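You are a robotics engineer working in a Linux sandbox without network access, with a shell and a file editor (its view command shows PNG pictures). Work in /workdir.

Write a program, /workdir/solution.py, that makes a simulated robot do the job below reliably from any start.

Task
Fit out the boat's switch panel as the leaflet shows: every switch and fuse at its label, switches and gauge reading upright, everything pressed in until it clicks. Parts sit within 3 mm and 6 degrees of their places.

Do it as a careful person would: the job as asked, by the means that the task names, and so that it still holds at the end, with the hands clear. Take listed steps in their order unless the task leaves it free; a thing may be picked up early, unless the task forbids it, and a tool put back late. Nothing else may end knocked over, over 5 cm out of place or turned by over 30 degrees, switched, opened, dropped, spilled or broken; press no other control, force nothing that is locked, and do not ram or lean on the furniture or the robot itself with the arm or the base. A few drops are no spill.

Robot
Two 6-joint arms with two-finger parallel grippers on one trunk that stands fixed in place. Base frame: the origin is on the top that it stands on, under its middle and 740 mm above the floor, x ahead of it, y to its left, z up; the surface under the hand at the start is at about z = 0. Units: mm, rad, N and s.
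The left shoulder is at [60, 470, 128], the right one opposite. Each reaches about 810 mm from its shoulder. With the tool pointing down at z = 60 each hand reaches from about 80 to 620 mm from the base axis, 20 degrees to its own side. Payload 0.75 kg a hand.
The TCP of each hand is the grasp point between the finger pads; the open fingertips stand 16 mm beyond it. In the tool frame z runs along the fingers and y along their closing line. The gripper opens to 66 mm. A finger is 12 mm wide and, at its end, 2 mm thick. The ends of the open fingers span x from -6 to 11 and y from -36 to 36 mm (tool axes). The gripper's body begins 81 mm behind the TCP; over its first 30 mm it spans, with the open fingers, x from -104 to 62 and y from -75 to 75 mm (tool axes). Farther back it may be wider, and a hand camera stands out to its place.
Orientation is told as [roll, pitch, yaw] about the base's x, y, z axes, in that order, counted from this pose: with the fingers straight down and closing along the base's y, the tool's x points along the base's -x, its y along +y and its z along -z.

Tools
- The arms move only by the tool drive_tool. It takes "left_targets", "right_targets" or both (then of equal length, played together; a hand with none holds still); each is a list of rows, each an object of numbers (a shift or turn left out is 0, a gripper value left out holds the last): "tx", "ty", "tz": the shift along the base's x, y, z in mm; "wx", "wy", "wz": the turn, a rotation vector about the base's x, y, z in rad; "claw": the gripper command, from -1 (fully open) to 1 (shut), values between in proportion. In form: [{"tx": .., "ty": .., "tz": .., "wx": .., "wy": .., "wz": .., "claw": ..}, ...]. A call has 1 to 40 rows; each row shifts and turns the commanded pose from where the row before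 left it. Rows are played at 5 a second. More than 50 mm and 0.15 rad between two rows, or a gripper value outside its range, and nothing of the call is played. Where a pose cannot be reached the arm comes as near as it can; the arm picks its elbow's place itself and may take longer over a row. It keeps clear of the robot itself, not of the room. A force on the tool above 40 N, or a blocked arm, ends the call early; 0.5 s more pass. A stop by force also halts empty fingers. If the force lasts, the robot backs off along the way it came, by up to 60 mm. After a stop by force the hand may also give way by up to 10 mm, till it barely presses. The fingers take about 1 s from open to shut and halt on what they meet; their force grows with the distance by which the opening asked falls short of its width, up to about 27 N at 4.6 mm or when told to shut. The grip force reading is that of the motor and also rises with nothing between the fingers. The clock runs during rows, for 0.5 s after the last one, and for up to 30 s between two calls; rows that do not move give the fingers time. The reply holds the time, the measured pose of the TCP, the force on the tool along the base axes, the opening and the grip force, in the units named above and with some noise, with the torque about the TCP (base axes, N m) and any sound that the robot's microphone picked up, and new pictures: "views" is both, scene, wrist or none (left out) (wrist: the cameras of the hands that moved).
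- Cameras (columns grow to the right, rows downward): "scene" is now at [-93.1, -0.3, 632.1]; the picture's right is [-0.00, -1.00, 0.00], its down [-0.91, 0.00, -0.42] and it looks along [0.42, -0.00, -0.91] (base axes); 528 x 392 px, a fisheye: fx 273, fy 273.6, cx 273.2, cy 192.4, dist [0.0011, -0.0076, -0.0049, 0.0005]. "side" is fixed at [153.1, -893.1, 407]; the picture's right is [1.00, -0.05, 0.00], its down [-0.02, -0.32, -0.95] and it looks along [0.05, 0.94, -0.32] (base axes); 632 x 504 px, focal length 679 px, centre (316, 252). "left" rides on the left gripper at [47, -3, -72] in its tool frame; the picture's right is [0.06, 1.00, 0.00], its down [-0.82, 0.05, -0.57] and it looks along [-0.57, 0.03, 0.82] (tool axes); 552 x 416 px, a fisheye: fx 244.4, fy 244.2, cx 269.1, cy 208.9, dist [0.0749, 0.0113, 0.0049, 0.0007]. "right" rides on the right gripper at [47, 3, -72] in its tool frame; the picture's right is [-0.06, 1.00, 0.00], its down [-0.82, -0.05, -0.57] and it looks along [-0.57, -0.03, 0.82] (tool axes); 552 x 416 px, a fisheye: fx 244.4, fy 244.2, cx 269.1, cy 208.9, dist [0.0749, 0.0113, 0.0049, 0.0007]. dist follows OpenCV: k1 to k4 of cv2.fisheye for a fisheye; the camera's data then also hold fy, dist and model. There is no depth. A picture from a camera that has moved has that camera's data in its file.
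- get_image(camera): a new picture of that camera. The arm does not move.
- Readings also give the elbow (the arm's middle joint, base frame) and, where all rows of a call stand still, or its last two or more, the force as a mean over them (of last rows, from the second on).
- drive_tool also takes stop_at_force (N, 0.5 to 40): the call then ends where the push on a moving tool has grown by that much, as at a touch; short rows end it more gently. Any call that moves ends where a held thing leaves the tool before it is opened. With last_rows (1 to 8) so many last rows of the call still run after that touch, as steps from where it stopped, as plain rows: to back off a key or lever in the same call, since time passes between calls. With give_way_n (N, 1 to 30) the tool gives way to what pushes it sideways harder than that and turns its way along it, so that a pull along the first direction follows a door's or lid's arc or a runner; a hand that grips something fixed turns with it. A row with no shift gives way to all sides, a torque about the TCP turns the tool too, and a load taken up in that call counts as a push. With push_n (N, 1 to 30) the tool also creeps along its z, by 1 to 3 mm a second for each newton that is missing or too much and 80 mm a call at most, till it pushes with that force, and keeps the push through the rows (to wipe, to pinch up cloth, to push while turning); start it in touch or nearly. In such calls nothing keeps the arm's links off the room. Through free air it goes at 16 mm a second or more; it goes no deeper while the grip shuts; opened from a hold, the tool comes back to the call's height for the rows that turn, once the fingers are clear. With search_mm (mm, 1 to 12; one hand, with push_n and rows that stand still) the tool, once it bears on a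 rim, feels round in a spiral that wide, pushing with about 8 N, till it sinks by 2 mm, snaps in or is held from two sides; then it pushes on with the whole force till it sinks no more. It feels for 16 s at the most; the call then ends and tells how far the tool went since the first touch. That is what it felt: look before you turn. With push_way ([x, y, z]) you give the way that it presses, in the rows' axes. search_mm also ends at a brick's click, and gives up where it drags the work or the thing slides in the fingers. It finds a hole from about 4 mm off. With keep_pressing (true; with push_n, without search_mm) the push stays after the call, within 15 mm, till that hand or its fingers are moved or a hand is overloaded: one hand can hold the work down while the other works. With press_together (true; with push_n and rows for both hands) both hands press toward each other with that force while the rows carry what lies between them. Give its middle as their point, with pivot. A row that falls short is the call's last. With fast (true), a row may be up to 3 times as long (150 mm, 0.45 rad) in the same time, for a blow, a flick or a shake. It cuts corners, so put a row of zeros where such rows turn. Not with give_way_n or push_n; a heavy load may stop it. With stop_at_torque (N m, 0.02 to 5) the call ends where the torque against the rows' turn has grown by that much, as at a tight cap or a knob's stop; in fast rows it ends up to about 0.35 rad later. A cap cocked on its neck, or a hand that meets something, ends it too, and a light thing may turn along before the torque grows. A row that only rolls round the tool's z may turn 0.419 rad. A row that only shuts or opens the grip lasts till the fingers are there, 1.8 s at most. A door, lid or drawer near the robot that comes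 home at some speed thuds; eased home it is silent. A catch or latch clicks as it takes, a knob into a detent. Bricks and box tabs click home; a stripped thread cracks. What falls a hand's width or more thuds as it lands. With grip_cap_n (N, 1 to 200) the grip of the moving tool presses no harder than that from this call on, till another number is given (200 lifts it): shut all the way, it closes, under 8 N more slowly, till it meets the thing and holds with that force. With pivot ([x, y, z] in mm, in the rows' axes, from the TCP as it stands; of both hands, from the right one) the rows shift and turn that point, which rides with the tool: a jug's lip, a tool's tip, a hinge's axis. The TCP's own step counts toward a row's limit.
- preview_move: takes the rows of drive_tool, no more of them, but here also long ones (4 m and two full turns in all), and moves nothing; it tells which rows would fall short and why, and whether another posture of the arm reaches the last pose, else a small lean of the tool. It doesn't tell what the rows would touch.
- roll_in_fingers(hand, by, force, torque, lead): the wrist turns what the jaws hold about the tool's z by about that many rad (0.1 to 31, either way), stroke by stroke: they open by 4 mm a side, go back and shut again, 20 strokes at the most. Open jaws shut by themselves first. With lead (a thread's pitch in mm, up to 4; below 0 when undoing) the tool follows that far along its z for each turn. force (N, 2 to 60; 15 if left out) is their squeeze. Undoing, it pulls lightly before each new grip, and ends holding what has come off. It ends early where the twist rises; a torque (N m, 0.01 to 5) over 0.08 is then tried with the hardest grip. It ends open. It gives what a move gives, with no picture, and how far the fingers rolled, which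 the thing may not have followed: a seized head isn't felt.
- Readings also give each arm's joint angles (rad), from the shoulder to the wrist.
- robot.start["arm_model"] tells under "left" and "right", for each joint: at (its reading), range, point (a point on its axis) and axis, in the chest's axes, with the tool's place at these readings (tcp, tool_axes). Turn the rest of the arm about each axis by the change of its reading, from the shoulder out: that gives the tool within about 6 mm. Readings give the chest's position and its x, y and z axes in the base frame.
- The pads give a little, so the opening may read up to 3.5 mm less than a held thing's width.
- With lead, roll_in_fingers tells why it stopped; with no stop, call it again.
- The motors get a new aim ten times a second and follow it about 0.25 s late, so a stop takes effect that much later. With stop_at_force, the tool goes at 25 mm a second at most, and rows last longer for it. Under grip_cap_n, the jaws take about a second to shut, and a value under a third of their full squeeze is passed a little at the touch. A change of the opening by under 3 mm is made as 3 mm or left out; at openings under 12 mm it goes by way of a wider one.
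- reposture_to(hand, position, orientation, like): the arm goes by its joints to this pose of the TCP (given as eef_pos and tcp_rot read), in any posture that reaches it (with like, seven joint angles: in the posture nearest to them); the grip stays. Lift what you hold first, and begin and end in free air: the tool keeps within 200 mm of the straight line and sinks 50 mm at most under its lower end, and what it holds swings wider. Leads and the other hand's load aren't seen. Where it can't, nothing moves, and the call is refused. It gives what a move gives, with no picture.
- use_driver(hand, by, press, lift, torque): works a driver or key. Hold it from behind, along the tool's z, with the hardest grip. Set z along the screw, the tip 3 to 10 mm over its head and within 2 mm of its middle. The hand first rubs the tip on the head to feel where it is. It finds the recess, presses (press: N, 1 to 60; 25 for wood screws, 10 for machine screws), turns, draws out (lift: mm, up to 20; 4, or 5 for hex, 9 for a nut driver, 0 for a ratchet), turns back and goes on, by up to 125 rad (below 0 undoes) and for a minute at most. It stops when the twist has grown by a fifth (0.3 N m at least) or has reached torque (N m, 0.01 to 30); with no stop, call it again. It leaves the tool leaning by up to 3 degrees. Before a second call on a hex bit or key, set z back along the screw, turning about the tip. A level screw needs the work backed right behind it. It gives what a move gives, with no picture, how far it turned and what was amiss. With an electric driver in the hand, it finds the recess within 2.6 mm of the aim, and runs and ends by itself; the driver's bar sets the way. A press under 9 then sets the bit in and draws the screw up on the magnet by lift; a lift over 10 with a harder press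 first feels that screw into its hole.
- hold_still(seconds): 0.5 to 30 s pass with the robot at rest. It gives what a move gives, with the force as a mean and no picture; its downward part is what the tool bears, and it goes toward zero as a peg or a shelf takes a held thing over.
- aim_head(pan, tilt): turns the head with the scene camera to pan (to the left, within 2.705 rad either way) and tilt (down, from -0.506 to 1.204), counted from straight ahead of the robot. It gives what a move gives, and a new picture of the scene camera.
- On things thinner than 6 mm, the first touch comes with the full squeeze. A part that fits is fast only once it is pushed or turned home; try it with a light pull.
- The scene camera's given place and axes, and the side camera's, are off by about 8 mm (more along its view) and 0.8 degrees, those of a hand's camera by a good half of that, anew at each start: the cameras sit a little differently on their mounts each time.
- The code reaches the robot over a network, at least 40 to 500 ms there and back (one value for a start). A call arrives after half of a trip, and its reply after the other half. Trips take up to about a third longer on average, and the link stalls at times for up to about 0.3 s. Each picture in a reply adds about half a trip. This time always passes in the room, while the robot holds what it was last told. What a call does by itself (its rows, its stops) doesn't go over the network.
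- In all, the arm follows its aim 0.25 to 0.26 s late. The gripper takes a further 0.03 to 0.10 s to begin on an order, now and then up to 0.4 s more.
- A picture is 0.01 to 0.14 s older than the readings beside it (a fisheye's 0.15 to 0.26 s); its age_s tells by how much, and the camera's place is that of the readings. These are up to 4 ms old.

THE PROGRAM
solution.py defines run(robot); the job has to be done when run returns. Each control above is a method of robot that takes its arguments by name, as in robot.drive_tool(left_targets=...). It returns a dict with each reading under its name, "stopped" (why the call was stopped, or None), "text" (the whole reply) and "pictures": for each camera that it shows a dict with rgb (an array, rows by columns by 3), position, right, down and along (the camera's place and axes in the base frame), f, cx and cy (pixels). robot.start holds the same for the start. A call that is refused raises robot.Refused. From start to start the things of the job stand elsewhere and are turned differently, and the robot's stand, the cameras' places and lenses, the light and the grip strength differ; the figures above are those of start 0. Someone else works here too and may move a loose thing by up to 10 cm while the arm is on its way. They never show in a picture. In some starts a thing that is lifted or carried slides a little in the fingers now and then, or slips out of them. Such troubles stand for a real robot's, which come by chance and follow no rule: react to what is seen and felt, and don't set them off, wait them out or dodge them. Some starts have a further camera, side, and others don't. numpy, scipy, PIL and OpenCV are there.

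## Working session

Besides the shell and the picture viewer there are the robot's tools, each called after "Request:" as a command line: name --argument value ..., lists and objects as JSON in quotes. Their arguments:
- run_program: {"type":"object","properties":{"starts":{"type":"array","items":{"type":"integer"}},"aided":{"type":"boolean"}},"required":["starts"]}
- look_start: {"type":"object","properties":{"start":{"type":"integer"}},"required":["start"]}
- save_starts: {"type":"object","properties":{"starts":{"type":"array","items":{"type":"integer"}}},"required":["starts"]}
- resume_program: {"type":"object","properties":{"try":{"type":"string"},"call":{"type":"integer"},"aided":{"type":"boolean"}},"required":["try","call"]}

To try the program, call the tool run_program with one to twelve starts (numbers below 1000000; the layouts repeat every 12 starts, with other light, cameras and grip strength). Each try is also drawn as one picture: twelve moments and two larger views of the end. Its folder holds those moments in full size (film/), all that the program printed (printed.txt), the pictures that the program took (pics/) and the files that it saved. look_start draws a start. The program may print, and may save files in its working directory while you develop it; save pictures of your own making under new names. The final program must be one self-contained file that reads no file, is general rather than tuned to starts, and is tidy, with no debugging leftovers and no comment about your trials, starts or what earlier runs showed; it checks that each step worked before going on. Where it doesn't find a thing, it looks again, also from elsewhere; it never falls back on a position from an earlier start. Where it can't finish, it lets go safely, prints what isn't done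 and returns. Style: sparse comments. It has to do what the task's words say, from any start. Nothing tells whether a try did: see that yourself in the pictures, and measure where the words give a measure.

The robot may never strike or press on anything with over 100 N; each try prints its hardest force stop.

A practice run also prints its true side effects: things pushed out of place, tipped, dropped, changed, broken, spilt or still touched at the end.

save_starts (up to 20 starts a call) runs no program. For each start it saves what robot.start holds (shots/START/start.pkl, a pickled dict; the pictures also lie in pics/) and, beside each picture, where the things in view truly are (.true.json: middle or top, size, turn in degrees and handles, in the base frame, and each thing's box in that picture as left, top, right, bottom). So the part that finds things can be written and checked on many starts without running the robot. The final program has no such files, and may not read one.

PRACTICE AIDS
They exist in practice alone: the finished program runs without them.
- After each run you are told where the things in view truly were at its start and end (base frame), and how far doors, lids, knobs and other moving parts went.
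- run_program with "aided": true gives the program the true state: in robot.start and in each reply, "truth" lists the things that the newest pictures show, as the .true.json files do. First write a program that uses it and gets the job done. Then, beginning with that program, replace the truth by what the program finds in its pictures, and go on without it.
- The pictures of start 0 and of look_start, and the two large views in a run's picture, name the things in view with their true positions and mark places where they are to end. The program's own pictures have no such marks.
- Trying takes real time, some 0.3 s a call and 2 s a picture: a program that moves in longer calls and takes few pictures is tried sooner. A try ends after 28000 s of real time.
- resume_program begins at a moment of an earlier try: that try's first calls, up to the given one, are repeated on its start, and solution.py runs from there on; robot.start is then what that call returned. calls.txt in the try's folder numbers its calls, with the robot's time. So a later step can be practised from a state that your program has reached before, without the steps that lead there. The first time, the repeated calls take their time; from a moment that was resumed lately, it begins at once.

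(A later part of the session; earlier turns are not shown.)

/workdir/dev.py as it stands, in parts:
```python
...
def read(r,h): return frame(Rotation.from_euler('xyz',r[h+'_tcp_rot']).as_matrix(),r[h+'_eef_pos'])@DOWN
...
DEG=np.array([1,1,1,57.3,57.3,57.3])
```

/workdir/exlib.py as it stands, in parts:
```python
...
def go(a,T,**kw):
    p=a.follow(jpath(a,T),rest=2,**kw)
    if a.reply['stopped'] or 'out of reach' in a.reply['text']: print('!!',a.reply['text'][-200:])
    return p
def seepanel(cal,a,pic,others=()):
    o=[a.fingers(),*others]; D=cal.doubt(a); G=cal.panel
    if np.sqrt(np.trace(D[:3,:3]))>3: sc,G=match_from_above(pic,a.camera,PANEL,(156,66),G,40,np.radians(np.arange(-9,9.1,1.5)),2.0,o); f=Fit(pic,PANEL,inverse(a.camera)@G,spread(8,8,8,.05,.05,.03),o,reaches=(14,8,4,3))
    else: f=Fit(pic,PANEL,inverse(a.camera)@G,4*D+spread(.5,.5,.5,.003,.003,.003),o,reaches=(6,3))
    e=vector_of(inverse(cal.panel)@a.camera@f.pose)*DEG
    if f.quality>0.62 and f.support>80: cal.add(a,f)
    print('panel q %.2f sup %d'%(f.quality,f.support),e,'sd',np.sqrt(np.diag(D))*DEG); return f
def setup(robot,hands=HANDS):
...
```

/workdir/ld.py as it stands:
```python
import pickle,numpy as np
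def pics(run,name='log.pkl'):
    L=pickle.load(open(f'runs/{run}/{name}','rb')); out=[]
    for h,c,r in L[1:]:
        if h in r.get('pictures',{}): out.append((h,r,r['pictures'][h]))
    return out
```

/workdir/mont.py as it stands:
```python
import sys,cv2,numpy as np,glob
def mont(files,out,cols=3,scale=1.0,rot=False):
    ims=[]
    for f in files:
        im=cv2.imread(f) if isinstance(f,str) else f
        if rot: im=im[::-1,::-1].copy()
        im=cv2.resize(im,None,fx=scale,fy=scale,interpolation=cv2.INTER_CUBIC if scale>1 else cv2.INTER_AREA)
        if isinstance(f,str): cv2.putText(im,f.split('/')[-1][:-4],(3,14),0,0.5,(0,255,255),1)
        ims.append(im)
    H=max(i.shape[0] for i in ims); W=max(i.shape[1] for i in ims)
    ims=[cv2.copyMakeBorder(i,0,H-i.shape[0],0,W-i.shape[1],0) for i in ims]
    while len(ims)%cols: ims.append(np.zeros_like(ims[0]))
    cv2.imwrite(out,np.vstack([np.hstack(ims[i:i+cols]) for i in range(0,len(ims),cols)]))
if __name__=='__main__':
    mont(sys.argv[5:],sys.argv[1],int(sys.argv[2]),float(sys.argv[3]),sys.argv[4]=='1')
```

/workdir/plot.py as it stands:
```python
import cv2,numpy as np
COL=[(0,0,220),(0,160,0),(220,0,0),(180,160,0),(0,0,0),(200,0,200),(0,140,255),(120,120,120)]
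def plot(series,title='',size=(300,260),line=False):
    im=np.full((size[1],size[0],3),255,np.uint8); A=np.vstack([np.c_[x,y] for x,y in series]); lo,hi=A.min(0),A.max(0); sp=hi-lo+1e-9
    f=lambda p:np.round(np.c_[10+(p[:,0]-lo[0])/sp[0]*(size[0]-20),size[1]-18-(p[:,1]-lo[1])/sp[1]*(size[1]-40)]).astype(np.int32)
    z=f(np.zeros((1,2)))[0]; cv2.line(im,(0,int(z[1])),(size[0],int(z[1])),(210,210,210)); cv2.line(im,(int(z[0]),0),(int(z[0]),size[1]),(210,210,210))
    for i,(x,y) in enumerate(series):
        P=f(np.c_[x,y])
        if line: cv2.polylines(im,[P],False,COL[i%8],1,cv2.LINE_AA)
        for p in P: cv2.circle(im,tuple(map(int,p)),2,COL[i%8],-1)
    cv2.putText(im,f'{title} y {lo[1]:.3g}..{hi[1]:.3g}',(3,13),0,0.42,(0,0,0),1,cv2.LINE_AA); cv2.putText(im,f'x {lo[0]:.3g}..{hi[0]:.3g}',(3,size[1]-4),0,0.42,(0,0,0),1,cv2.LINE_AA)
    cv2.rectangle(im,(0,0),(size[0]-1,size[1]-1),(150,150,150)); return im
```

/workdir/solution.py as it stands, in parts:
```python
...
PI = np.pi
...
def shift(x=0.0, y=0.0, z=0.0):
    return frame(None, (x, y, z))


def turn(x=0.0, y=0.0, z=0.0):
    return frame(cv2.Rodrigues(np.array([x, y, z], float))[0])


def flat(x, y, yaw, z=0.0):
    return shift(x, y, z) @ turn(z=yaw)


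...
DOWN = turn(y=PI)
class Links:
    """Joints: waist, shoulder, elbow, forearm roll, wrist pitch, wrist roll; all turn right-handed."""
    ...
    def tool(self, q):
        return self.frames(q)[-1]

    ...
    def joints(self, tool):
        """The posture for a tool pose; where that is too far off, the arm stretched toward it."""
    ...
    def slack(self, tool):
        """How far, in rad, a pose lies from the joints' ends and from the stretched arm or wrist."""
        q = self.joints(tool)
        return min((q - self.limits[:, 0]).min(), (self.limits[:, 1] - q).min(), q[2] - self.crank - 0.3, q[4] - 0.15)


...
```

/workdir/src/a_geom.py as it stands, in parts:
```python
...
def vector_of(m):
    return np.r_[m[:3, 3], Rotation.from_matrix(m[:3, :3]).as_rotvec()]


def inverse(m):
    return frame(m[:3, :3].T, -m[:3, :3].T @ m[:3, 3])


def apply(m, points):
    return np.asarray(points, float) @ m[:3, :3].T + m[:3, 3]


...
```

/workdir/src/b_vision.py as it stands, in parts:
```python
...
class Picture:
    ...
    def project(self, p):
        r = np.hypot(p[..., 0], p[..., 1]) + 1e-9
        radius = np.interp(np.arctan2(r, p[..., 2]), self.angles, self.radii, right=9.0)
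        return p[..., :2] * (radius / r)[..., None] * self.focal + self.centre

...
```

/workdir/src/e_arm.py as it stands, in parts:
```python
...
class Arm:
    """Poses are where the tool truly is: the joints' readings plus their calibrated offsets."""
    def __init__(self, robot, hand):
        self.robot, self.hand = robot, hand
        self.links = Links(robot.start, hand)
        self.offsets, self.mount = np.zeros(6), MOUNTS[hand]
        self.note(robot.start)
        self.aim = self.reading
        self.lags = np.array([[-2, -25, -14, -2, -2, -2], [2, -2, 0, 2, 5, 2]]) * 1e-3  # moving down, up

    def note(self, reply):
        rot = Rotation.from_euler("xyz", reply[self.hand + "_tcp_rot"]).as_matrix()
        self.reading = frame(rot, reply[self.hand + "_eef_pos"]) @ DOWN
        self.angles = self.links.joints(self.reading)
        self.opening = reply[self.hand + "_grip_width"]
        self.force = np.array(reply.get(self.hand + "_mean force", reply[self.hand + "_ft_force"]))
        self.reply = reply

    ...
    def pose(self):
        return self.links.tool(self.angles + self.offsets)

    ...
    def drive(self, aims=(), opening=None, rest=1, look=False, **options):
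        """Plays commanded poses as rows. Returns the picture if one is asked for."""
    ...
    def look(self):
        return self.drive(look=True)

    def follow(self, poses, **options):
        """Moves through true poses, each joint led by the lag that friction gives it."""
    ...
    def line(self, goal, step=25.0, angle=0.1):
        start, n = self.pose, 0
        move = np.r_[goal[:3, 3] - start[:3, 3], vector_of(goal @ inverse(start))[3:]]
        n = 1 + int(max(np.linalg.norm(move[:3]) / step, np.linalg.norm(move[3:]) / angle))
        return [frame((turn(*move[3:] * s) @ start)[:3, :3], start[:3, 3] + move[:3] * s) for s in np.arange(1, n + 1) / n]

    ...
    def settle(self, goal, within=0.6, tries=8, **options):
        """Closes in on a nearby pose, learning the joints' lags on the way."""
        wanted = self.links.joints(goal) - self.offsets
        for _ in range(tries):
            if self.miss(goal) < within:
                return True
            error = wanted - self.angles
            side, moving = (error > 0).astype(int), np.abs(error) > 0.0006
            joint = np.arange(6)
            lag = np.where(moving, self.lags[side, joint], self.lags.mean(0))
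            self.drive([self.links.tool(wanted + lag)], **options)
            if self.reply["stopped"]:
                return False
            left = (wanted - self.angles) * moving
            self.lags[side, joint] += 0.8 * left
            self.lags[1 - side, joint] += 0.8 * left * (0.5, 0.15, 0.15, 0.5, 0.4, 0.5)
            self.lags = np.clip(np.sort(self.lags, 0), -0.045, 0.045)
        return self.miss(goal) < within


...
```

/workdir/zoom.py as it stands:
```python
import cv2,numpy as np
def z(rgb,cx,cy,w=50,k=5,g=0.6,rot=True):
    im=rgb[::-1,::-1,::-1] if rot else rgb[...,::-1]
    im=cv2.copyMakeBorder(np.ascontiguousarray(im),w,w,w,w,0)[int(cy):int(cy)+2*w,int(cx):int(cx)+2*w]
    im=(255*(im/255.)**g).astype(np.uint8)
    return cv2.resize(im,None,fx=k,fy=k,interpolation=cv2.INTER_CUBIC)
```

```bash
cd /workdir; cat $(ls -d runs/* | tail -1)/printed.txt | cut -c1-220
```

```text
panel q 0.83 sup 427 [ 7.73 -3.39  7.7  -1.13 -1.23  0.92] sd [17.54 22.4  11.78  2.82  2.39  3.55]
panel q 0.88 sup 363 [ 0.75 -0.47 -1.62 -0.88  0.34  0.04] sd [1.16 2.49 2.47 0.61 0.66 0.2 ]
panel q 0.81 sup 444 [ 0.61 -0.22 -0.2   0.22  0.04  0.03] sd [0.68 0.56 0.64 0.16 0.15 0.09]
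panel q 0.87 sup 583 [ 0.11 -0.91 -0.09 -0.28  0.24 -0.05] sd [0.31 0.58 0.32 0.13 0.16 0.07]
panel q 0.83 sup 623 [-0.09 -0.15  0.28  0.15  0.08 -0.04] sd [0.17 0.17 0.18 0.12 0.09 0.05]
[-0.17  0.12  0.14  1.94  0.26 -0.28]
panel q 0.82 sup 387 [ 1.99 12.07  3.31 -2.72  0.8  -6.21] sd [13.02 19.33 11.55  2.77  2.43  3.36]
panel q 0.84 sup 371 [ 0.43 -1.89  0.79 -0.28  0.2   0.1 ] sd [1.27 1.23 1.48 0.38 0.3  0.16]
panel q 0.80 sup 458 [-0.19 -0.63  0.72  0.06  0.03  0.06] sd [0.68 0.58 0.52 0.15 0.13 0.09]
panel q 0.91 sup 692 [ 0.71 -0.44 -0.26 -0.21 -0.24  0.02] sd [0.3  0.41 0.38 0.16 0.14 0.07]
panel q 0.81 sup 553 [ 0.11  0.15  0.19  0.05 -0.01 -0.05] sd [0.19 0.17 0.18 0.11 0.09 0.05]
[ 0.94  0.41 -0.35 -1.66 -0.26 -4.85]
[4.64 4.4  1.5  1.24 1.87 4.22 4.68 3.66 2.52 1.12 2.76] [[-17.0, -16.0, -6.0, 14.0, -31.0, -22.0], [-13.0, 11.0, 13.0, 28.0, -23.0, -15.0]]
[1.68 1.9  1.08 1.2  0.83 1.02 1.05 1.73 0.45 0.79 0.52] [[-15.0, -15.0, -5.0, 22.0, -34.0, -23.0], [-10.0, 8.0, 15.0, 30.0, -29.0, -22.0]]
[[ 0.5  0.7  0.8  0.9  1.   1.1  1.   1.1  1.2  1.2  1.3  1.1  1.1  1.2  1.2  1.2  1.2  1.3  1.7  1.7  1.7  1.7  1.7  1.8  1.8]
 [-0.3 -0.3 -0.3 -0.3 -0.4 -0.4 -0.5 -0.7 -0.7 -0.8 -0.7 -0.7 -0.8 -0.8 -0.9 -1.  -1.  -1.  -0.8 -0.9 -0.9 -0.9 -0.9 -0.9 -0.9]
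 [-0.4 -0.1  0.2  0.4  0.5  0.7  0.9  1.1  1.2  1.3  1.4  1.7  1.8  1.9  2.   2.1  2.2  2.2  2.1  2.2  2.2  2.3  2.3  2.4  2.4]
 [ 0.1  0.1  0.1  0.1  0.1  0.1  0.1  0.2  0.2  0.2  0.2  0.2  0.2  0.2  0.2  0.2  0.2  0.2  0.2  0.2  0.2  0.2  0.2  0.2  0.2]]
[  9.68   7.7   11.72  12.89  14.31  22.18  49.   137.9  181.75 184.26 334.97] [[-14.0, 163.0, -2436.0, 17.0, 460.0, -33.0], [-8.0, 1194.0, -349.0, 22.0, 1207.0, -13.0]]
!! ut the tool's z of: [2.793, -3.142]
chest position: [0.0, -0.1, 128.1]
chest axes: [[1.0, 0.0, 0.0], [0.0, 1.0, 0.0], [0.0, 0.0, 1.0]]
head pan, tilt: [0.0, 1.201]
stops so far: 3, the hardest at 60 N
[ 28.86  30.84  59.04 246.15 455.72 463.46 214.22 459.79 424.06 423.35 422.45] [[-311.0, 997.0, -10658.0, -241.0, 1602.0, -187.0], [-173.0, 6756.0, -1582.0, -107.0, 4062.0, -20.0]]
[[407.4 407.4 407.4 407.4 407.4 407.4 407.4 407.5 407.5 407.5 407.5 407.5 407.5 407.5 407.5 407.6 407.6 407.6 407.6 407.6 407.6 407.6 407.6 407.6 407.6]
 [-99.1 -99.1 -99.  -99.  -99.  -99.  -99.  -99.  -99.  -99.  -99.  -99.  -99.  -99.  -99.  -99.  -99.  -99.  -99.  -99.  -99.  -99.  -99.  -99.  -99. ]
 [ 80.3  80.3  80.3  80.3  80.3  80.3  80.3  80.3  80.3  80.3  80.3  80.3  80.3  80.3  80.3  80.3  80.3  80.3  80.3  80.3  80.3  80.3  80.3  80.3  80.3]
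 [ -5.6  -5.6  -5.6  -5.6  -5.6  -5.6  -5.6  -5.6  -5.6  -5.6  -5.6  -5.6  -5.6  -5.6  -5.6  -5.6  -5.6  -5.6  -5.6  -5.6  -5.6  -5.6  -5.6  -5.6  -5.6]]
!! out the tool's z of: [0.0, -0.698]
chest position: [0.0, -0.1, 128.1]
chest axes: [[1.0, 0.0, 0.0], [0.0, 1.0, 0.0], [0.0, 0.0, 1.0]]
head pan, tilt: [0.0, 1.201]
stops so far: 7, the hardest at 187 N
!! out the tool's z of: [0.0, -0.698]
chest position: [0.0, -0.1, 128.1]
chest axes: [[1.0, 0.0, 0.0], [0.0, 1.0, 0.0], [0.0, 0.0, 1.0]]
head pan, tilt: [0.0, 1.201]
stops so far: 7, the hardest at 187 N
[2.75 2.31 1.01 0.73 0.69 2.17 1.25 0.5  0.61 0.59 0.28] [[3.0, -18.0, -9.0, -11.0, -7.0, 9.0], [11.0, 9.0, 5.0, -2.0, -1.0, 14.0]]
[1.4  0.72 1.26 1.57 1.02 0.81 2.31 1.12 2.69 0.55 0.35] [[4.0, -10.0, -12.0, -13.0, -3.0, 9.0], [10.0, 13.0, 0.0, -6.0, 1.0, 15.0]]
[[-0.1  0.   0.1  0.1  0.2  0.2  0.3  0.4  0.4  0.5  0.5  0.6  0.6  1.   1.   1.   1.   1.1  1.1  1.1  1.1  1.1  1.1  1.2  1.2]
 [-0.1 -0.1  0.   0.   0.1  0.1  0.2  0.2  0.3  0.3  0.4  0.4  0.5  0.5  0.6  0.6  0.6  0.7  0.7  0.7  0.8  0.8  0.8  0.8  0.9]
 [ 0.1  0.1  0.1 -0.1 -0.1 -0.1 -0.1 -0.2 -0.2 -0.2 -0.2 -0.3 -0.3 -0.2 -0.3 -0.3 -0.3 -0.4 -0.4 -0.4 -0.5 -0.5 -0.5 -0.6 -0.6]
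 [ 0.   0.   0.   0.   0.   0.   0.   0.   0.   0.   0.   0.   0.   0.   0.   0.   0.   0.   0.   0.   0.   0.   0.   0.   0. ]]
[5.58 2.93 1.37 1.38 2.57 2.26 1.69 1.09 1.08 0.9  1.1 ] [[2.0, -22.0, -17.0, -7.0, 7.0, 1.0], [7.0, 8.0, -11.0, -4.0, 9.0, 9.0]]
[1.05 0.98 1.13 3.08 0.57 2.23 1.08 0.78 0.61 0.97 0.77] [[4.0, -23.0, -17.0, -6.0, 7.0, 4.0], [7.0, 6.0, -14.0, -6.0, 9.0, 9.0]]
[[-0.5 -0.6 -0.6 -0.5 -0.5 -0.4 -0.4 -0.3 -0.3 -0.3 -0.3 -0.4 -0.4 -0.4 -0.3 -0.3 -0.5 -0.5 -0.5 -0.5 -0.5 -0.5 -0.5 -0.6 -0.6]
 [ 0.3  0.3  0.4  0.4  0.4  0.4  0.5  0.5  0.5  0.4  0.5  0.5  0.5  0.5  0.6  0.6  0.6  0.7  0.7  0.7  0.7  0.7  0.7  0.7  0.8]
 [-0.7 -0.8 -0.9 -0.8 -0.8 -0.8 -0.8 -0.8 -0.8 -0.9 -0.9 -0.9 -1.  -1.  -1.3 -1.3 -1.3 -1.4 -1.4 -1.4 -1.5 -1.5 -1.5 -1.6 -1.6]
 [-0.1 -0.1 -0.1 -0.1 -0.1 -0.1 -0.1 -0.1 -0.1 -0.1 -0.1 -0.1 -0.1 -0.1 -0.1 -0.1 -0.  -0.  -0.  -0.  -0.  -0.  -0.  -0.  -0. ]]
```

```bash
cd /workdir; python - <<'E'
s=open('src/e_arm.py').read()
s=s.replace("self.lags = np.sort(self.lags, 0)","self.lags = np.clip(np.sort(self.lags, 0), -0.045, 0.045)")
open('src/e_arm.py','w').write(s)
E
cat > ex4.py <<'E'
def run(robot):
    a=Arm(robot,'right'); log=[]; print(a.reading[:3,3])
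    for k,T in enumerate((flat(330,-440,0,160)@DOWN,flat(200,-20,1.4,130)@DOWN)):
        if k: robot.drive_tool(left_targets=[dict(ty=40)]*10)
        q0,q1=a.links.joints(a.aim),a.links.joints(T); a.drive([a.links.tool(q0+(q1-q0)*s) for s in np.linspace(0,1,25)[1:]],rest=3)
        def rec(tag): log.append((k,tag,a.aim,a.pose,a.reply['right_joint angles'],a.reply['time']))
        for i in range(10): a.drive(); rec('still')
        for i in range(10): a.drive([shift(z=0.01*(-1)**i)@a.aim]); rec('tiny')
        for i in range(10): a.note(robot.hold_still(seconds=1)); rec('hold')
        q0=a.links.joints(a.aim)
        for j in (0,1,2):
            for s in np.r_[np.arange(1,13),np.arange(11,-13,-1),np.arange(-11,1)]:
                a.drive([a.links.tool(q0+np.eye(6)[j]*s*(0.001 if j==0 else 0.002))]); rec(j)
    pickle.dump((robot.start,log),open('log.pkl','wb'))
E
cat src/[a-e]_*.py exlib.py ex4.py > solution.py
cat > k4.py <<'E'
from dev import *
from plot import plot
st,log=pickle.load(open(sorted(glob.glob('runs/*_start0/log.pkl'))[-1],'rb')); L=Links(st,'right'); ims=[]
for k in (0,1):
    A=[x for x in log if x[0]==k and isinstance(x[1],str)]; Q=np.array([L.joints(x[3])-L.joints(x[2]) for x in A])*1e3
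    ims.append(plot([(np.arange(len(Q)),Q[:,j]) for j in range(6)],'still,tiny,hold',(450,330),True))
    for j in range(3):
        A=[x for x in log if x[0]==k and x[1]==j]; C=np.array([L.joints(x[2]) for x in A]); Q=np.array([L.joints(x[3]) for x in A])
        ims.append(plot([(np.arange(len(Q)),(Q-C[-1])[:,i]*1e3) for i in range(6)]+[(np.arange(len(Q)),(C-C[-1])[:,j]*1e3)],f'j{j}',(450,330),True))
mont(ims,'v/a.png',4)
E
```

```text
(no output)
```

Request:
run_program --starts '[0]'

```text
start 0: the program ran to its end; ended at 433 s after 351 calls; force stops 0; side effects: none; picture: runs/011_start0/film.png
truly, at the start (base frame, mm): red rocker switch middle [89.0, 114.0, 18.0], turned -53.0 degrees; white rocker switch middle [100.0, 169.0, 18.0], turned -85.0 degrees; blue rocker switch middle [118.0, 238.0, 18.0], turned -56.0 degrees; green rocker switch middle [321.0, 84.0, 18.0], turned -105.0 degrees; yellow rocker switch middle [329.0, 135.0, 18.0], turned -108.0 degrees; orange fuse middle [214.0, -266.0, 17.0], turned -94.0 degrees; purple fuse middle [281.0, -271.0, 17.0], turned -94.0 degrees; red fuse middle [146.0, -262.0, 17.0], turned -94.0 degrees; yellow fuse middle [248.0, -269.0, 17.0], turned -94.0 degrees; blue fuse middle [180.0, -264.0, 17.0], turned -94.0 degrees; volt gauge middle [164.0, -344.0, 17.0], turned -104.0 degrees; power outlet middle [223.0, -339.0, 20.0], turned -101.0 degrees; rubber dust cap middle [336.0, -349.0, 12.0], turned -66.0 degrees; switch panel leaflet middle [488.0, -34.0, 133.0], turned -96.0 degrees; fuse stand middle [214.0, -266.0, 7.0], turned -4.0 degrees
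truly, at the end (base frame, mm): red rocker switch middle [89.0, 114.0, 18.0], turned -53.0 degrees; white rocker switch middle [100.0, 169.0, 18.0], turned -85.0 degrees; blue rocker switch middle [118.0, 238.0, 18.0], turned -56.0 degrees; green rocker switch middle [321.0, 84.0, 18.0], turned -105.0 degrees; yellow rocker switch middle [329.0, 135.0, 18.0], turned -108.0 degrees; orange fuse middle [214.0, -266.0, 17.0], turned -94.0 degrees; purple fuse middle [281.0, -271.0, 17.0], turned -94.0 degrees; red fuse middle [146.0, -262.0, 17.0], turned -94.0 degrees; yellow fuse middle [248.0, -269.0, 17.0], turned -94.0 degrees; blue fuse middle [180.0, -264.0, 17.0], turned -94.0 degrees; volt gauge middle [164.0, -344.0, 17.0], turned -104.0 degrees; power outlet middle [223.0, -339.0, 20.0], turned -101.0 degrees; rubber dust cap middle [336.0, -349.0, 12.0], turned -66.0 degrees; fuse stand middle [214.0, -266.0, 7.0], turned -4.0 degrees; switch panel leaflet middle [488.0, -34.0, 133.0], turned -96.0 degrees
[ 336.2 -355.4  289. ]
```

```bash
cd /workdir; python k4.py
```

```text
(no output)
```

View /workdir/v/a.png

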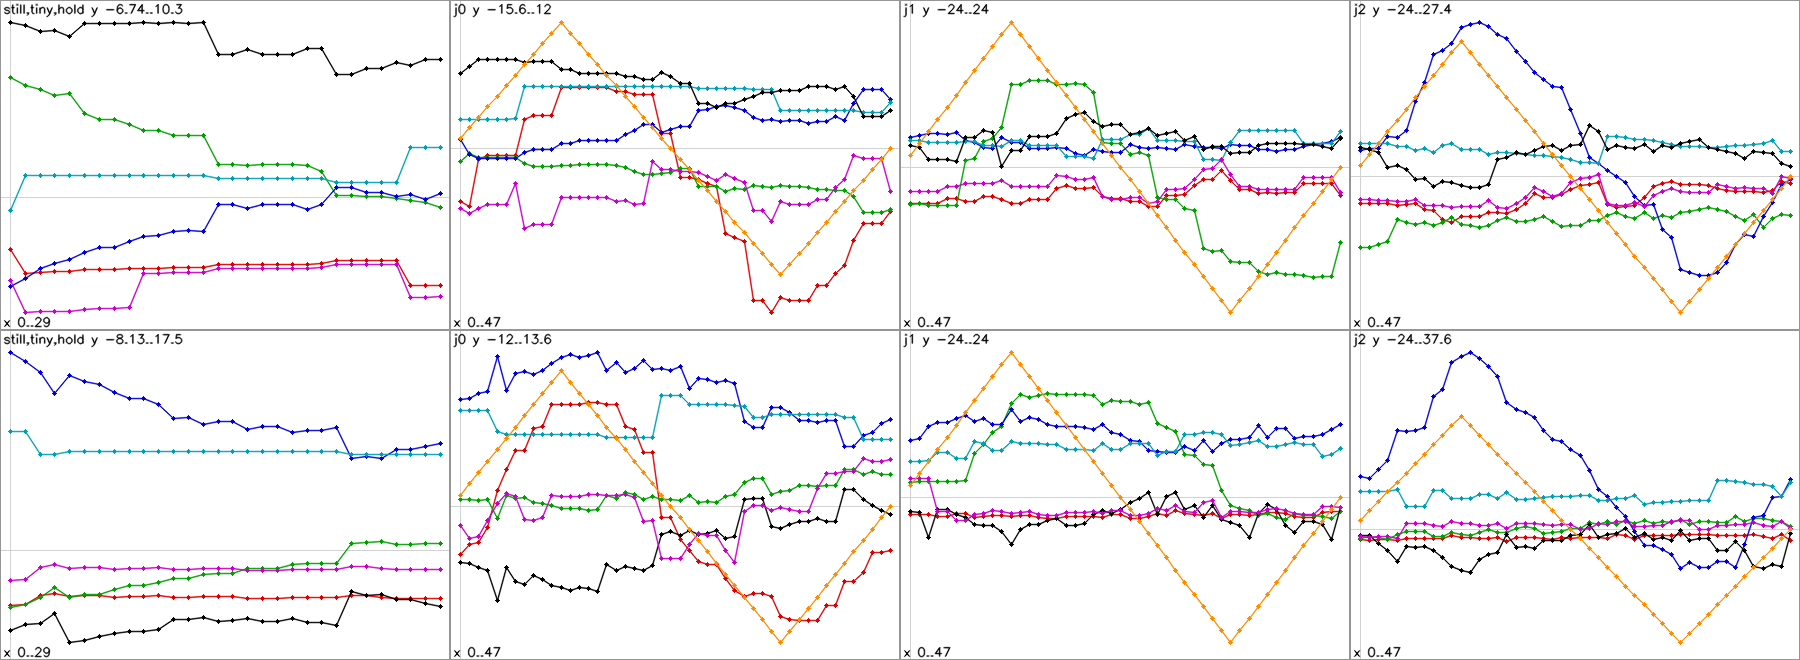

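```bash
cd /workdir; cat > k5.py <<'E'
from dev import *
st,log=pickle.load(open('runs/011_start0/log.pkl','rb')); L=Links(st,'right')
np.set_printoptions(precision=1)
for x in log[:62]:
    q=np.delete(x[4],2); c=L.joints(x[2]); print(str(x[1])[:1],(q-c)*1e3,(L.joints(x[3])-q)*1e3,x[3][:3,3]-x[2][:3,3])
D=np.array([L.joints(x[3])-np.delete(x[4],2) for x in log])*1e3; print(D.mean(0),D.std(0))
D=np.array([vector_of(inverse(x[3])@L.tool(np.delete(x[4],2))) for x in log])*[1,1,1,1e3,1e3,1e3]; print(D.mean(0),D.std(0).round(2).tolist())
E
python k5.py
```

```text
s [-5.   7.9 -7.3 -0.  11.8 -6. ] [ 2.  -0.8  2.1 -0.7 -1.5  1.2] [-0.3 -1.  -0.4]
s [-5.   7.9 -5.3 -0.  11.8 -6. ] [ 0.6 -1.3  0.5  1.3 -1.7 -0.7] [-0.4 -1.  -0.4]
s [-5.   7.9 -5.3 -0.  11.8 -6. ] [ 0.6 -1.5  1.1  1.3 -2.1 -0.7] [-0.5 -1.  -0.5]
s [-5.   7.9 -5.3 -0.  11.8 -6. ] [ 0.7 -1.8  1.4  1.3 -2.  -0.6] [-0.6 -1.  -0.5]
s [-5.   7.9 -5.3 -0.  11.8 -6. ] [ 0.7 -1.8  1.7  1.3 -2.4 -0.6] [-0.6 -1.  -0.6]
s [-5.   5.9 -4.3 -0.  11.8 -6. ] [ 0.8 -0.9  1.1  1.3 -1.6 -0.5] [-0.9 -1.  -0.4]
s [-5.   5.9 -4.3  2.  11.8 -6. ] [ 0.8 -1.3  1.4 -0.7 -1.6 -0.5] [-1.  -1.  -0.4]
s [-5.   5.9 -4.3  2.  11.8 -6. ] [ 0.8 -1.3  1.4 -0.7 -1.6 -0.5] [-1.  -1.  -0.4]
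s [-5.   5.9 -4.3  2.   9.8 -6. ] [ 0.9 -1.6  1.7 -0.7  0.4 -0.4] [-1.1 -1.  -0.4]
s [-5.   5.9 -4.3  2.   9.8 -6. ] [ 0.9 -1.9  2.  -0.7  0.4  1.6] [-1.2 -1.  -0.4]
t [-5.   5.9 -4.3  2.   9.8 -6. ] [ 0.9 -1.9  2.  -0.7  0.4  1.6] [-1.2 -1.  -0.4]
t [-5.   3.9 -2.3  2.   9.8 -6. ] [ 0.9 -0.2  0.3 -0.7  0.4  1.6] [-1.3 -1.  -0.4]
t [-5.   3.9 -2.3  2.   9.8 -6. ] [ 0.9 -0.2  0.3 -0.7  0.4  1.6] [-1.3 -1.  -0.4]
t [-5.   3.9 -2.3  2.   9.8 -6. ] [ 0.9 -0.2  0.3 -0.7  0.4  1.6] [-1.3 -1.  -0.4]
t [-5.   3.9 -2.3  2.   9.8 -6. ] [ 1.1 -1.9  1.9 -0.9 -1.4  1.9] [-1.4 -1.  -0.4]
t [-5.   3.9 -2.3  2.   9.8 -6. ] [ 1.1 -1.9  1.9 -0.9 -1.4  1.9] [-1.4 -1.  -0.4]
t [-5.   3.9 -2.3  2.   9.8 -6. ] [ 1.1 -2.   1.6 -0.9 -1.1  1.9] [-1.4 -1.  -0.3]
t [-5.   3.9 -2.3  2.   9.8 -6. ] [ 1.1 -1.9  1.9 -0.9 -1.4  1.9] [-1.4 -1.  -0.4]
t [-5.   1.9 -2.3  2.   9.8 -6. ] [ 1.1  0.1  1.9 -0.9 -1.4  1.9] [-1.4 -1.  -0.4]
t [-5.   1.9 -2.3  2.   9.8 -6. ] [ 1.1  0.1  1.9 -0.9 -1.4  1.9] [-1.4 -1.  -0.4]
h [-5.   1.9 -2.3  2.   9.8 -6. ] [ 1.1  0.   1.6 -0.9 -1.1  1.9] [-1.4 -1.  -0.3]
h [-5.   1.9 -2.3  2.   9.8 -6. ] [ 1.2 -0.3  1.9 -0.9 -1.   1.9] [-1.5 -1.  -0.3]
h [-5.   1.9 -2.3  2.   9.8 -6. ] [ 1.3 -1.7  2.9 -1.1 -2.6  2.1] [-1.5 -1.  -0.2]
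h [-5.   1.9 -0.3  2.   9.8 -6. ] [ 1.3 -1.7  0.9 -1.1 -2.6  2.1] [-1.5 -1.  -0.2]
h [-5.   0.9 -0.3  2.   9.8 -6. ] [ 1.3 -0.8  0.6 -1.1 -2.2  2.1] [-1.5 -1.  -0.1]
h [-5.   0.9 -0.3  2.   8.8 -6. ] [ 1.3 -0.8  0.6 -1.1 -1.2  2.1] [-1.5 -1.  -0.1]
h [-5.   0.9 -0.3  2.   8.8 -6. ] [ 1.3 -0.9  0.3 -1.1 -0.9  2.1] [-1.5 -1.  -0. ]
h [-5.   0.9 -0.3  2.   8.8 -6. ] [-0.1 -1.   0.5  0.9 -1.1  0.2] [-1.5 -1.   0. ]
h [-5.   0.9 -0.3  2.   8.8 -6. ] [-0.1 -1.1  0.2  0.9 -0.7  0.2] [-1.5 -1.   0.1]
h [-5.   0.9 -0.3  2.   8.8 -6. ] [-0.1 -1.5  0.5  0.9 -0.7  0.2] [-1.6 -1.   0.1]
0 [-6.   0.9 -0.3  2.   8.8 -6. ] [-0.  -2.1  1.1  0.8 -1.7  0.3] [-1.6 -1.3  0.1]
0 [-7.   0.9 -0.3  2.   8.8 -6. ] [-0.5 -1.3 -0.3  0.8 -1.  -0.2] [-1.2 -1.6  0.3]
0 [-4.   0.9 -0.3  2.   8.8 -5. ] [-0.  -1.7 -0.6  0.8 -0.3 -0.7] [-1.4 -0.7  0.5]
0 [-5.  -1.1 -0.3  2.   8.8 -5. ] [ 0.4  0.3 -0.7  0.8 -0.3 -0.3] [-1.4 -0.9  0.5]
0 [-6.  -1.1 -0.3  2.   8.8 -5. ] [ 0.4  0.3 -0.7  0.8 -0.3 -0.3] [-1.3 -1.1  0.5]
0 [-7.  -1.1 -0.3  2.   8.8 -5. ] [ 0.4  0.3 -0.7  0.8 -0.3 -0.3] [-1.3 -1.4  0.5]
0 [-8.  -1.1 -0.3  2.   8.8 -5. ] [ 0.3  0.3 -0.6  0.8 -0.3  1.7] [-1.3 -1.7  0.5]
0 [ -7.   -1.1  -0.3   7.    8.8 -10. ] [ 1.8 -0.3 -0.1 -1.1 -0.6  2.4] [-1.6 -0.5  0.5]
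0 [ -7.   -1.1  -0.3   7.    8.8 -10. ] [ 1.2 -0.6  0.2 -1.1 -0.6  2.8] [-1.6 -0.6  0.5]
0 [ -8.   -1.1  -0.3   7.    8.8 -10. ] [ 1.2 -0.6  0.2 -1.1 -0.6  2.8] [-1.6 -0.9  0.5]
0 [ -9.   -1.1  -0.3   7.    8.8 -10. ] [ 1.2 -0.6  0.2 -1.1 -0.6  2.8] [-1.6 -1.2  0.5]
0 [-6.  -1.1 -0.3  7.   8.8 -6. ] [-0.2 -0.5  0.8 -1.1 -1.3  1.4] [-1.6 -0.7  0.3]
0 [-5.  -1.1 -0.3  7.   8.8 -6. ] [-0.2 -0.5  0.8 -1.1 -1.3  1.4] [-1.7 -0.5  0.3]
0 [-4.  -1.1 -0.3  7.   8.8 -6. ] [-0.2 -0.4  1.1 -1.1 -1.6  1.4] [-1.7 -0.2  0.2]
0 [-3.  -1.1 -0.3  7.   8.8 -6. ] [-0.2 -0.4  1.1 -1.1 -1.6  1.4] [-1.7  0.1  0.2]
0 [-2.  -1.1 -0.3  7.   8.8 -6. ] [-0.2 -0.4  1.1 -1.1 -1.6  1.4] [-1.8  0.3  0.2]
0 [-1.  -1.1 -0.3  7.   6.8 -6. ] [-0.2 -0.4  1.1 -1.1  0.4  1.4] [-1.8  0.6  0.2]
0 [-0.  -1.1 -0.3  7.   6.8 -6. ] [-0.6 -0.5  1.1 -1.1  0.4  1. ] [-1.8  0.8  0.2]
0 [ 1.  -1.1  1.7  7.   6.8 -6. ] [-0.5 -0.7 -0.3 -1.1  0.   1.1] [-1.9  1.1  0.1]
0 [ 2.  -1.1  1.7  5.   6.8 -6. ] [-0.8 -1.1  0.   0.9  0.1  0.8] [-2.1  1.2  0.1]
0 [ 1.  -1.1  1.7  5.   6.8 -6. ] [ 1.2 -1.3  0.6  0.9 -0.3  0.8] [-2.2  1.5  0. ]
0 [ 2.  -3.1  1.7  5.   6.8 -3. ] [ 1.2  0.7  0.6  0.9 -0.3  1.8] [-2.2  1.8 -0. ]
0 [-0.  -3.1  1.7  5.   6.8 -3. ] [ 0.4  0.8 -0.2  0.9  0.4  1. ] [-2.1  1.   0.2]
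0 [ 1.  -3.1  1.7  5.   6.8 -3. ] [0.4 0.9 0.1 0.9 0.1 1. ] [-2.1  1.3  0.1]
0 [-2.  -3.1  1.7  5.   6.8 -5. ] [ 0.3  1.3  0.4  0.9 -0.7  2.9] [-1.9  0.5 -0.1]
0 [-1.  -3.1  2.7  5.   6.8 -5. ] [ 0.3  1.3 -0.6  0.9 -0.7  2.9] [-2.   0.7 -0.1]
0 [-0.  -3.1  2.7  5.   6.8 -5. ] [ 0.1 -0.4  1.   0.7 -2.5  2.8] [-2.1  0.9 -0.1]
0 [-1.  -3.1  2.7  5.   6.8 -5. ] [ 1.8 -0.5  1.   0.7 -2.5  2.4] [-2.1  1.1 -0.1]
0 [-0.  -3.1  2.7  5.   6.8 -5. ] [ 1.4 -0.4  1.3  0.7 -2.9  2. ] [-2.1  1.3 -0.2]
0 [-2.  -3.1  2.7  5.   6.8 -5. ] [-0.  -0.9  1.4  0.7 -2.5  2.6] [-2.2  0.3 -0.1]
0 [-3.  -3.1  2.7  5.   4.8 -5. ] [ 1.6 -0.6  1.2  0.7 -0.5  2.2] [-2.1  0.5 -0.1]
0 [-2.  -3.1  2.7  5.   6.8 -5. ] [ 1.2 -0.8  0.9  0.7 -2.1  1.8] [-2.1  0.7 -0. ]
[ 0.4 -0.3  0.4 -0.  -0.7  1.1] [0.8 0.8 1.  0.9 1.1 1. ]
[ 0.  -0.1 -0.  -0.1  0.6 -0.7] [0.24, 0.28, 0.29, 0.89, 1.23, 0.92]
```

```bash
cd /workdir; python - <<'E'
s=open('src/e_arm.py').read()
s=s.replace("""        self.aim = self.reading
        self.lags =""","""        self.aim = self.reading
        try:  # makes the commanded pose a known one
            self.note(robot.reposture_to(hand=hand, position=robot.start[hand + "_eef_pos"],
                                         orientation=robot.start[hand + "_tcp_rot"]))
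        except robot.Refused:
            pass
        self.lags =""")
open('src/e_arm.py','w').write(s)
E
python - <<'E'
exec(open('/workdir/dev.py').read())
st=pickle.load(open('/workdir/shots/0/start.pkl','rb')); L=Links(st,'left'); print(L.upper,L.fore,L.hand,L.crank,L.limits)
for r in (0,1.57,-1.57):
  T=shift(-25,25,535)@turn(x=PI/2)@turn(z=r-PI/2); print(T[:3,:3].round(1).tolist(),L.joints(T),L.slack(T))
E
cat > ex5.py <<'E'
def sound(a): 
    t=a.reply['text']; return t[t.index('head pan'):].split('\n',1)[-1].replace('\n',' | ') if t.count('\n',t.index('head pan')) else ''
def pick(a,G,opening):
    go(a,shift(z=190-G[2,3])@G,opening=opening); a.follow(a.line(shift(z=30)@G)); a.settle(shift(z=25)@G,1.0); a.follow(a.line(G,5)); a.settle(G,0.8)
    print('at',vector_of(inverse(G)@a.pose)*DEG); a.drive(opening=0,rest=7); T=a.pose; print('grip',a.opening,a.reply[a.hand+'_grip_force'],vector_of(inverse(G)@T)*DEG)
    a.follow(a.line(shift(z=30)@T,6)+[shift(z=z)@T for z in (60,90,120,150)]); return T
def show(robot,a,log,name):
    s=1 if a.hand=='left' else -1
    go(a,flat(200,s*300,-s*1.2,260)@DOWN)
    for r in (0,-1.57,0.8):
        T=shift(-25,s*25,535)@turn(x=s*PI/2)@turn(z=s*(r-PI/2))
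        go(a,T); log.append((name,a.pose,a.opening,robot.get_image(camera='scene')['pictures']['scene']))
    go(a,flat(200,s*300,-s*1.2,260)@DOWN)
def insert(a,cal,hold,goal,log,name,depth):
    T=goal@inverse(hold); go(a,shift(z=45)@T); a.follow(a.line(shift(z=12)@T,8)); a.settle(shift(z=10)@T,1.0)
    pic=a.look(); seepanel(cal,a,pic); log.append((name+' above',a.pose,a.opening,a.reply['pictures'][a.hand]))
    a.follow(a.line(shift(z=3)@T,3)); a.settle(shift(z=2.5)@T,0.5); print('before',vector_of(inverse(goal)@a.pose@hold)*DEG,a.force)
    a.drive(rest=2,push_n=15,search_mm=3,look=True); print('after',vector_of(inverse(goal)@a.pose@hold)*DEG,a.force,a.opening,a.reply['time'],sound(a)); log.append((name+' in',a.pose,a.opening,a.reply['pictures'][a.hand]))
    a.aim=a.reading
    a.drive(opening=a.opening+12,rest=4); a.drive([shift(z=10*i)@a.aim for i in range(1,6)],look=True); log.append((name+' out',a.pose,a.opening,a.reply['pictures'][a.hand])); print(sound(a))
    print([(t['centre'],t['yaw'],t['tilt'],t['foot_top_z']) for t in a.reply['truth'] if t['name']==name]); a.follow(a.line(shift(z=60)@a.pose))
def run(robot):
    arms,cal=setup(robot); L,Rr=arms; log=[]
    try:
      for a,name,tip,op,flip,at in ((L,'red rocker switch',25,56,0,(-113,10,1.5)),(Rr,'blue fuse',17,20,1,(55,-32,10)),(Rr,'volt gauge',25,52,1,(107,29,0)),(Rr,'power outlet',30,52,1,(107,-29,0)),(Rr,'rubber dust cap',15,30,1,(107,-29,12))):
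        t=cal.truth[name]; X=flat(*t['centre'][:2],np.radians(t['yaw'] if 'cap' not in name else -90),t['foot_top_z'][0]); print('==',name)
        G=X@turn(z=PI*flip)@shift(2.5,0,tip+16-X[2,3])@DOWN
        T=pick(a,G,op); hold=inverse(G)@X; log.append((name+' held',a.pose,a.opening,(a.look(),a.reply['pictures'][a.hand])[1]))
        show(robot,a,log,name); insert(a,cal,hold,cal.panel@shift(*at),log,name,0); go(a,a.home)
    finally: pickle.dump((log,cal.panel,[a.mount for a in arms]),open('log.pkl','wb'))
E
cat src/[a-e]_*.py exlib.py ex5.py > solution.py
```

```text
305.87118203583674 300.03176498497623 199.7344987727458 0.19598723150048014 [[-3.05  3.05]
 [-1.82  1.22]
 [ 0.03  3.11]
 [-3.05  3.05]
 [-1.83  2.2 ]
 [-3.05  3.05]]
[[0.0, 1.0, 0.0], [-0.0, 0.0, -1.0], [-1.0, 0.0, 0.0]] [-1.9  -0.27  1.49  0.8   0.48 -0.74] 0.32630955715623844
[[1.0, 0.0, 0.0], [-0.0, 0.0, -1.0], [-0.0, 1.0, 0.0]] [-1.9  -0.27  1.49  0.8   0.48  0.83] 0.32630955715623844
[[-1.0, 0.0, 0.0], [-0.0, -0.0, -1.0], [-0.0, -1.0, 0.0]] [-1.9  -0.27  1.49  0.8   0.48 -2.31] 0.32630955715623877
```

Request:
run_program --starts '[0]' --aided true

```text
start 0: the program ran to its end; ended at 560 s after 221 calls; force stops 1, the hardest at 42 N; side effects: none; picture: runs/012_start0/film.png
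truly, at the start (base frame, mm): red rocker switch middle [89.0, 114.0, 18.0], turned -53.0 degrees; white rocker switch middle [100.0, 169.0, 18.0], turned -85.0 degrees; blue rocker switch middle [118.0, 238.0, 18.0], turned -56.0 degrees; green rocker switch middle [321.0, 84.0, 18.0], turned -105.0 degrees; yellow rocker switch middle [329.0, 135.0, 18.0], turned -108.0 degrees; orange fuse middle [214.0, -266.0, 17.0], turned -94.0 degrees; purple fuse middle [281.0, -271.0, 17.0], turned -94.0 degrees; red fuse middle [146.0, -262.0, 17.0], turned -94.0 degrees; yellow fuse middle [248.0, -269.0, 17.0], turned -94.0 degrees; blue fuse middle [180.0, -264.0, 17.0], turned -94.0 degrees; volt gauge middle [164.0, -344.0, 17.0], turned -104.0 degrees; power outlet middle [223.0, -339.0, 20.0], turned -101.0 degrees; rubber dust cap middle [336.0, -349.0, 12.0], turned -66.0 degrees; switch panel leaflet middle [488.0, -34.0, 133.0], turned -96.0 degrees; fuse stand middle [214.0, -266.0, 7.0], turned -4.0 degrees
truly, at the end (base frame, mm): red rocker switch middle [225.0, 72.0, 46.0], turned -90.0 degrees; white rocker switch middle [100.0, 169.0, 18.0], turned -85.0 degrees; blue rocker switch middle [118.0, 238.0, 18.0], turned -56.0 degrees; green rocker switch middle [321.0, 84.0, 18.0], turned -105.0 degrees; yellow rocker switch middle [329.0, 135.0, 18.0], turned -108.0 degrees; orange fuse middle [212.0, -267.0, 17.0], turned -94.0 degrees; purple fuse middle [280.0, -271.0, 17.0], turned -94.0 degrees; red fuse middle [145.0, -262.0, 17.0], turned -94.0 degrees; yellow fuse middle [246.0, -269.0, 17.0], turned -94.0 degrees; blue fuse middle [181.0, -96.0, 63.0], turned -88.0 degrees; volt gauge middle [234.0, -149.0, 61.0], turned -81.0 degrees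; power outlet middle [184.0, -155.0, 60.0], turned -55.0 degrees; rubber dust cap middle [191.0, -122.0, 62.0], turned -39.0 degrees; fuse stand middle [212.0, -267.0, 7.0], turned -4.0 degrees; motor rotor middle [235.0, -840.0, 50.0], turned -80.0 degrees
84 -0.38 -0.11 -0.24  0.03] sd [0.3  0.41 0.37 0.16 0.14 0.07]
panel q 0.83 sup 573 [ 0.19  0.05  0.    0.06  0.08 -0.02] sd [0.19 0.17 0.18 0.11 0.08 0.05]
[ 0.95  0.44 -0.37 -1.68 -0.35 -4.85]
== red rocker switch
at [ 0.31 -0.03  0.87  0.17  0.01 -0.  ]
grip 42.9 26.9 [ 0.93  0.46  2.25 -0.06  0.18  0.  ]
panel q 0.71 sup 452 [-0.1  -0.4   0.25  0.12 -0.05 -0.06] sd [0.14 0.15 0.15 0.1  0.07 0.05]
before [ 0.24 -0.22  2.86  0.07  0.03 -0.09] [-3.3  9.1 -1.8]
after [  1.66  -0.34 -16.68  -0.1   -0.48  -0.49] [-1.68  2.06 11.32] 38.0 156.9 heard: snap | stopped in row 2 (left hand): it sank and bears again, or is held from two sides; the commanded pose is now the measured one

[([225.0, 72.0, 46.0], -90.0, 0, [28.0, 63.0])]
== blue fuse
at [ 0.08 -0.27 -0.04  0.01 -0.04 -0.22]
grip 3.8 27.1 [-0.59  0.21  0.16  0.03 -0.22 -0.23]
panel q 0.82 sup 341 [-0.19 -0.54  0.02 -0.07  0.12 -0.12] sd [0.18 0.16 0.17 0.09 0.07 0.04]
before [ 0.04  0.05  2.81 -0.05 -0.08 -0.13] [0.7 1.5 5.7]
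after [ 0.38 -0.57 -6.45  1.25 -0.67 -1.  ] [ 3.56 -3.65 12.11] 4.2 242.3 

[([181.0, -96.0, 63.0], -88.0, 13, [53.0, 73.0])]
== volt gauge
at [-1.2   6.23 -0.62 -0.    0.31 -2.15]
grip 33.1 27.5 [-1.83  6.19 -1.22  0.01  0.2  -2.26]
panel q 0.62 sup 167 [-0.13  0.   -0.08  0.06  0.14  0.05] sd [0.17 0.13 0.14 0.09 0.06 0.04]
before [-0.05  7.65  1.62  0.28 -0.22  0.38] [2.4 4.2 0.3]
after [-0.86 15.6  -6.97  1.39  0.95 -0.07] [ 3.68  0.97 11.93] 0.0 347.4 

[([235.0, -149.0, 61.0], -82.0, 106, [38.0, 85.0])]
== power outlet
at [ 0.32 -0.02  0.05  0.02  0.07 -0.1 ]
grip 35.0 27.4 [0.43 0.06 0.04 0.14 0.01 0.02]
panel q 0.63 sup 381 [ 0.1   0.2   0.54  0.01  0.07 -0.09] sd [0.15 0.14 0.14 0.09 0.06 0.04]
before [-0.34 -0.18  2.37  0.04  0.   -0.23] [ 0.5  2.2 -6.5]
after [-8.3   2.88 -5.65  1.03  2.44  0.21] [ 0.67 -0.63 11.87] 33.8 449.4 

[([183.0, -155.0, 60.0], -51.0, 60, [28.0, 91.0])]
== rubber dust cap
at [ 1.13 -0.39 -0.31  0.17 -0.04  0.26]
grip 11.8 26.7 [ 0.74  0.03 -0.    0.06 -0.11  0.15]
panel q 0.61 sup 241 [-0.01 -0.04  0.12  0.04  0.1  -0.01] sd [0.14 0.12 0.13 0.08 0.05 0.04]
before [-7.72  2.9   8.45  0.75  1.48  0.31] [-0.3  0.7  1.5]
after [-20.88   5.41  -2.24   1.26   4.43   0.42] [ 1.25  5.31 12.57] 12.2 550.7 stops so far: 1, the hardest at 42 N | stopped in row 2 (right hand): it sank and bears again, or is held from two sides; the commanded pose is now the measured one
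stops so far: 1, the hardest at 42 N
[([191.0, -122.0, 62.0], -39.0, 54, [38.0, 85.0])]
```

```bash
cd /workdir; cat $(ls -d runs/* | tail -1)/printed.txt | cut -c1-420 | tail -n +13
```

```text
== red rocker switch
at [ 0.31 -0.03  0.87  0.17  0.01 -0.  ]
grip 42.9 26.9 [ 0.93  0.46  2.25 -0.06  0.18  0.  ]
panel q 0.71 sup 452 [-0.1  -0.4   0.25  0.12 -0.05 -0.06] sd [0.14 0.15 0.15 0.1  0.07 0.05]
before [ 0.24 -0.22  2.86  0.07  0.03 -0.09] [-3.3  9.1 -1.8]
after [  1.66  -0.34 -16.68  -0.1   -0.48  -0.49] [-1.68  2.06 11.32] 38.0 156.9 heard: snap | stopped in row 2 (left hand): it sank and bears again, or is held from two sides; the commanded pose is now the measured one

[([225.0, 72.0, 46.0], -90.0, 0, [28.0, 63.0])]
== blue fuse
at [ 0.08 -0.27 -0.04  0.01 -0.04 -0.22]
grip 3.8 27.1 [-0.59  0.21  0.16  0.03 -0.22 -0.23]
panel q 0.82 sup 341 [-0.19 -0.54  0.02 -0.07  0.12 -0.12] sd [0.18 0.16 0.17 0.09 0.07 0.04]
before [ 0.04  0.05  2.81 -0.05 -0.08 -0.13] [0.7 1.5 5.7]
after [ 0.38 -0.57 -6.45  1.25 -0.67 -1.  ] [ 3.56 -3.65 12.11] 4.2 242.3 

[([181.0, -96.0, 63.0], -88.0, 13, [53.0, 73.0])]
== volt gauge
at [-1.2   6.23 -0.62 -0.    0.31 -2.15]
grip 33.1 27.5 [-1.83  6.19 -1.22  0.01  0.2  -2.26]
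panel q 0.62 sup 167 [-0.13  0.   -0.08  0.06  0.14  0.05] sd [0.17 0.13 0.14 0.09 0.06 0.04]
before [-0.05  7.65  1.62  0.28 -0.22  0.38] [2.4 4.2 0.3]
after [-0.86 15.6  -6.97  1.39  0.95 -0.07] [ 3.68  0.97 11.93] 0.0 347.4 

[([235.0, -149.0, 61.0], -82.0, 106, [38.0, 85.0])]
== power outlet
at [ 0.32 -0.02  0.05  0.02  0.07 -0.1 ]
grip 35.0 27.4 [0.43 0.06 0.04 0.14 0.01 0.02]
panel q 0.63 sup 381 [ 0.1   0.2   0.54  0.01  0.07 -0.09] sd [0.15 0.14 0.14 0.09 0.06 0.04]
before [-0.34 -0.18  2.37  0.04  0.   -0.23] [ 0.5  2.2 -6.5]
after [-8.3   2.88 -5.65  1.03  2.44  0.21] [ 0.67 -0.63 11.87] 33.8 449.4 

[([183.0, -155.0, 60.0], -51.0, 60, [28.0, 91.0])]
== rubber dust cap
at [ 1.13 -0.39 -0.31  0.17 -0.04  0.26]
grip 11.8 26.7 [ 0.74  0.03 -0.    0.06 -0.11  0.15]
panel q 0.61 sup 241 [-0.01 -0.04  0.12  0.04  0.1  -0.01] sd [0.14 0.12 0.13 0.08 0.05 0.04]
before [-7.72  2.9   8.45  0.75  1.48  0.31] [-0.3  0.7  1.5]
after [-20.88   5.41  -2.24   1.26   4.43   0.42] [ 1.25  5.31 12.57] 12.2 550.7 stops so far: 1, the hardest at 42 N | stopped in row 2 (right hand): it sank and bears again, or is held from two sides; the commanded pose is now the measured one
stops so far: 1, the hardest at 42 N
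[([191.0, -122.0, 62.0], -39.0, 54, [38.0, 85.0])]
```

```bash
cd /workdir; cat > t5.py <<'E'
from dev import *
from zoom import z
log,P,M=pickle.load(open('runs/012_start0/log.pkl','rb'))
ims=[]
for n,T,w,d in log:
    if n.split()[-1] in ('held','above','in','out'): continue
    pic=Picture(d); c=pic.project(apply(inverse(pic.pose)@T,[3,0,22])); ims.append(z(d['rgb'],c[0],c[1],75,2.4,0.6,False))
mont(ims,'v/a.png',5) if 0 else mont([ims[3*i+j] for j in range(3) for i in range(5)],'v/a.png',5)
ims=[]
for n,T,w,d in log:
    if n.split()[-1] in ('held','above','in','out'): ims.append(z(d['rgb'],280,260,110,1.6,0.6))
mont([ims[4*i+j] for j in range(4) for i in range(5)],'v/b.png',5)
E
python t5.py
```

```text
(no output)
```

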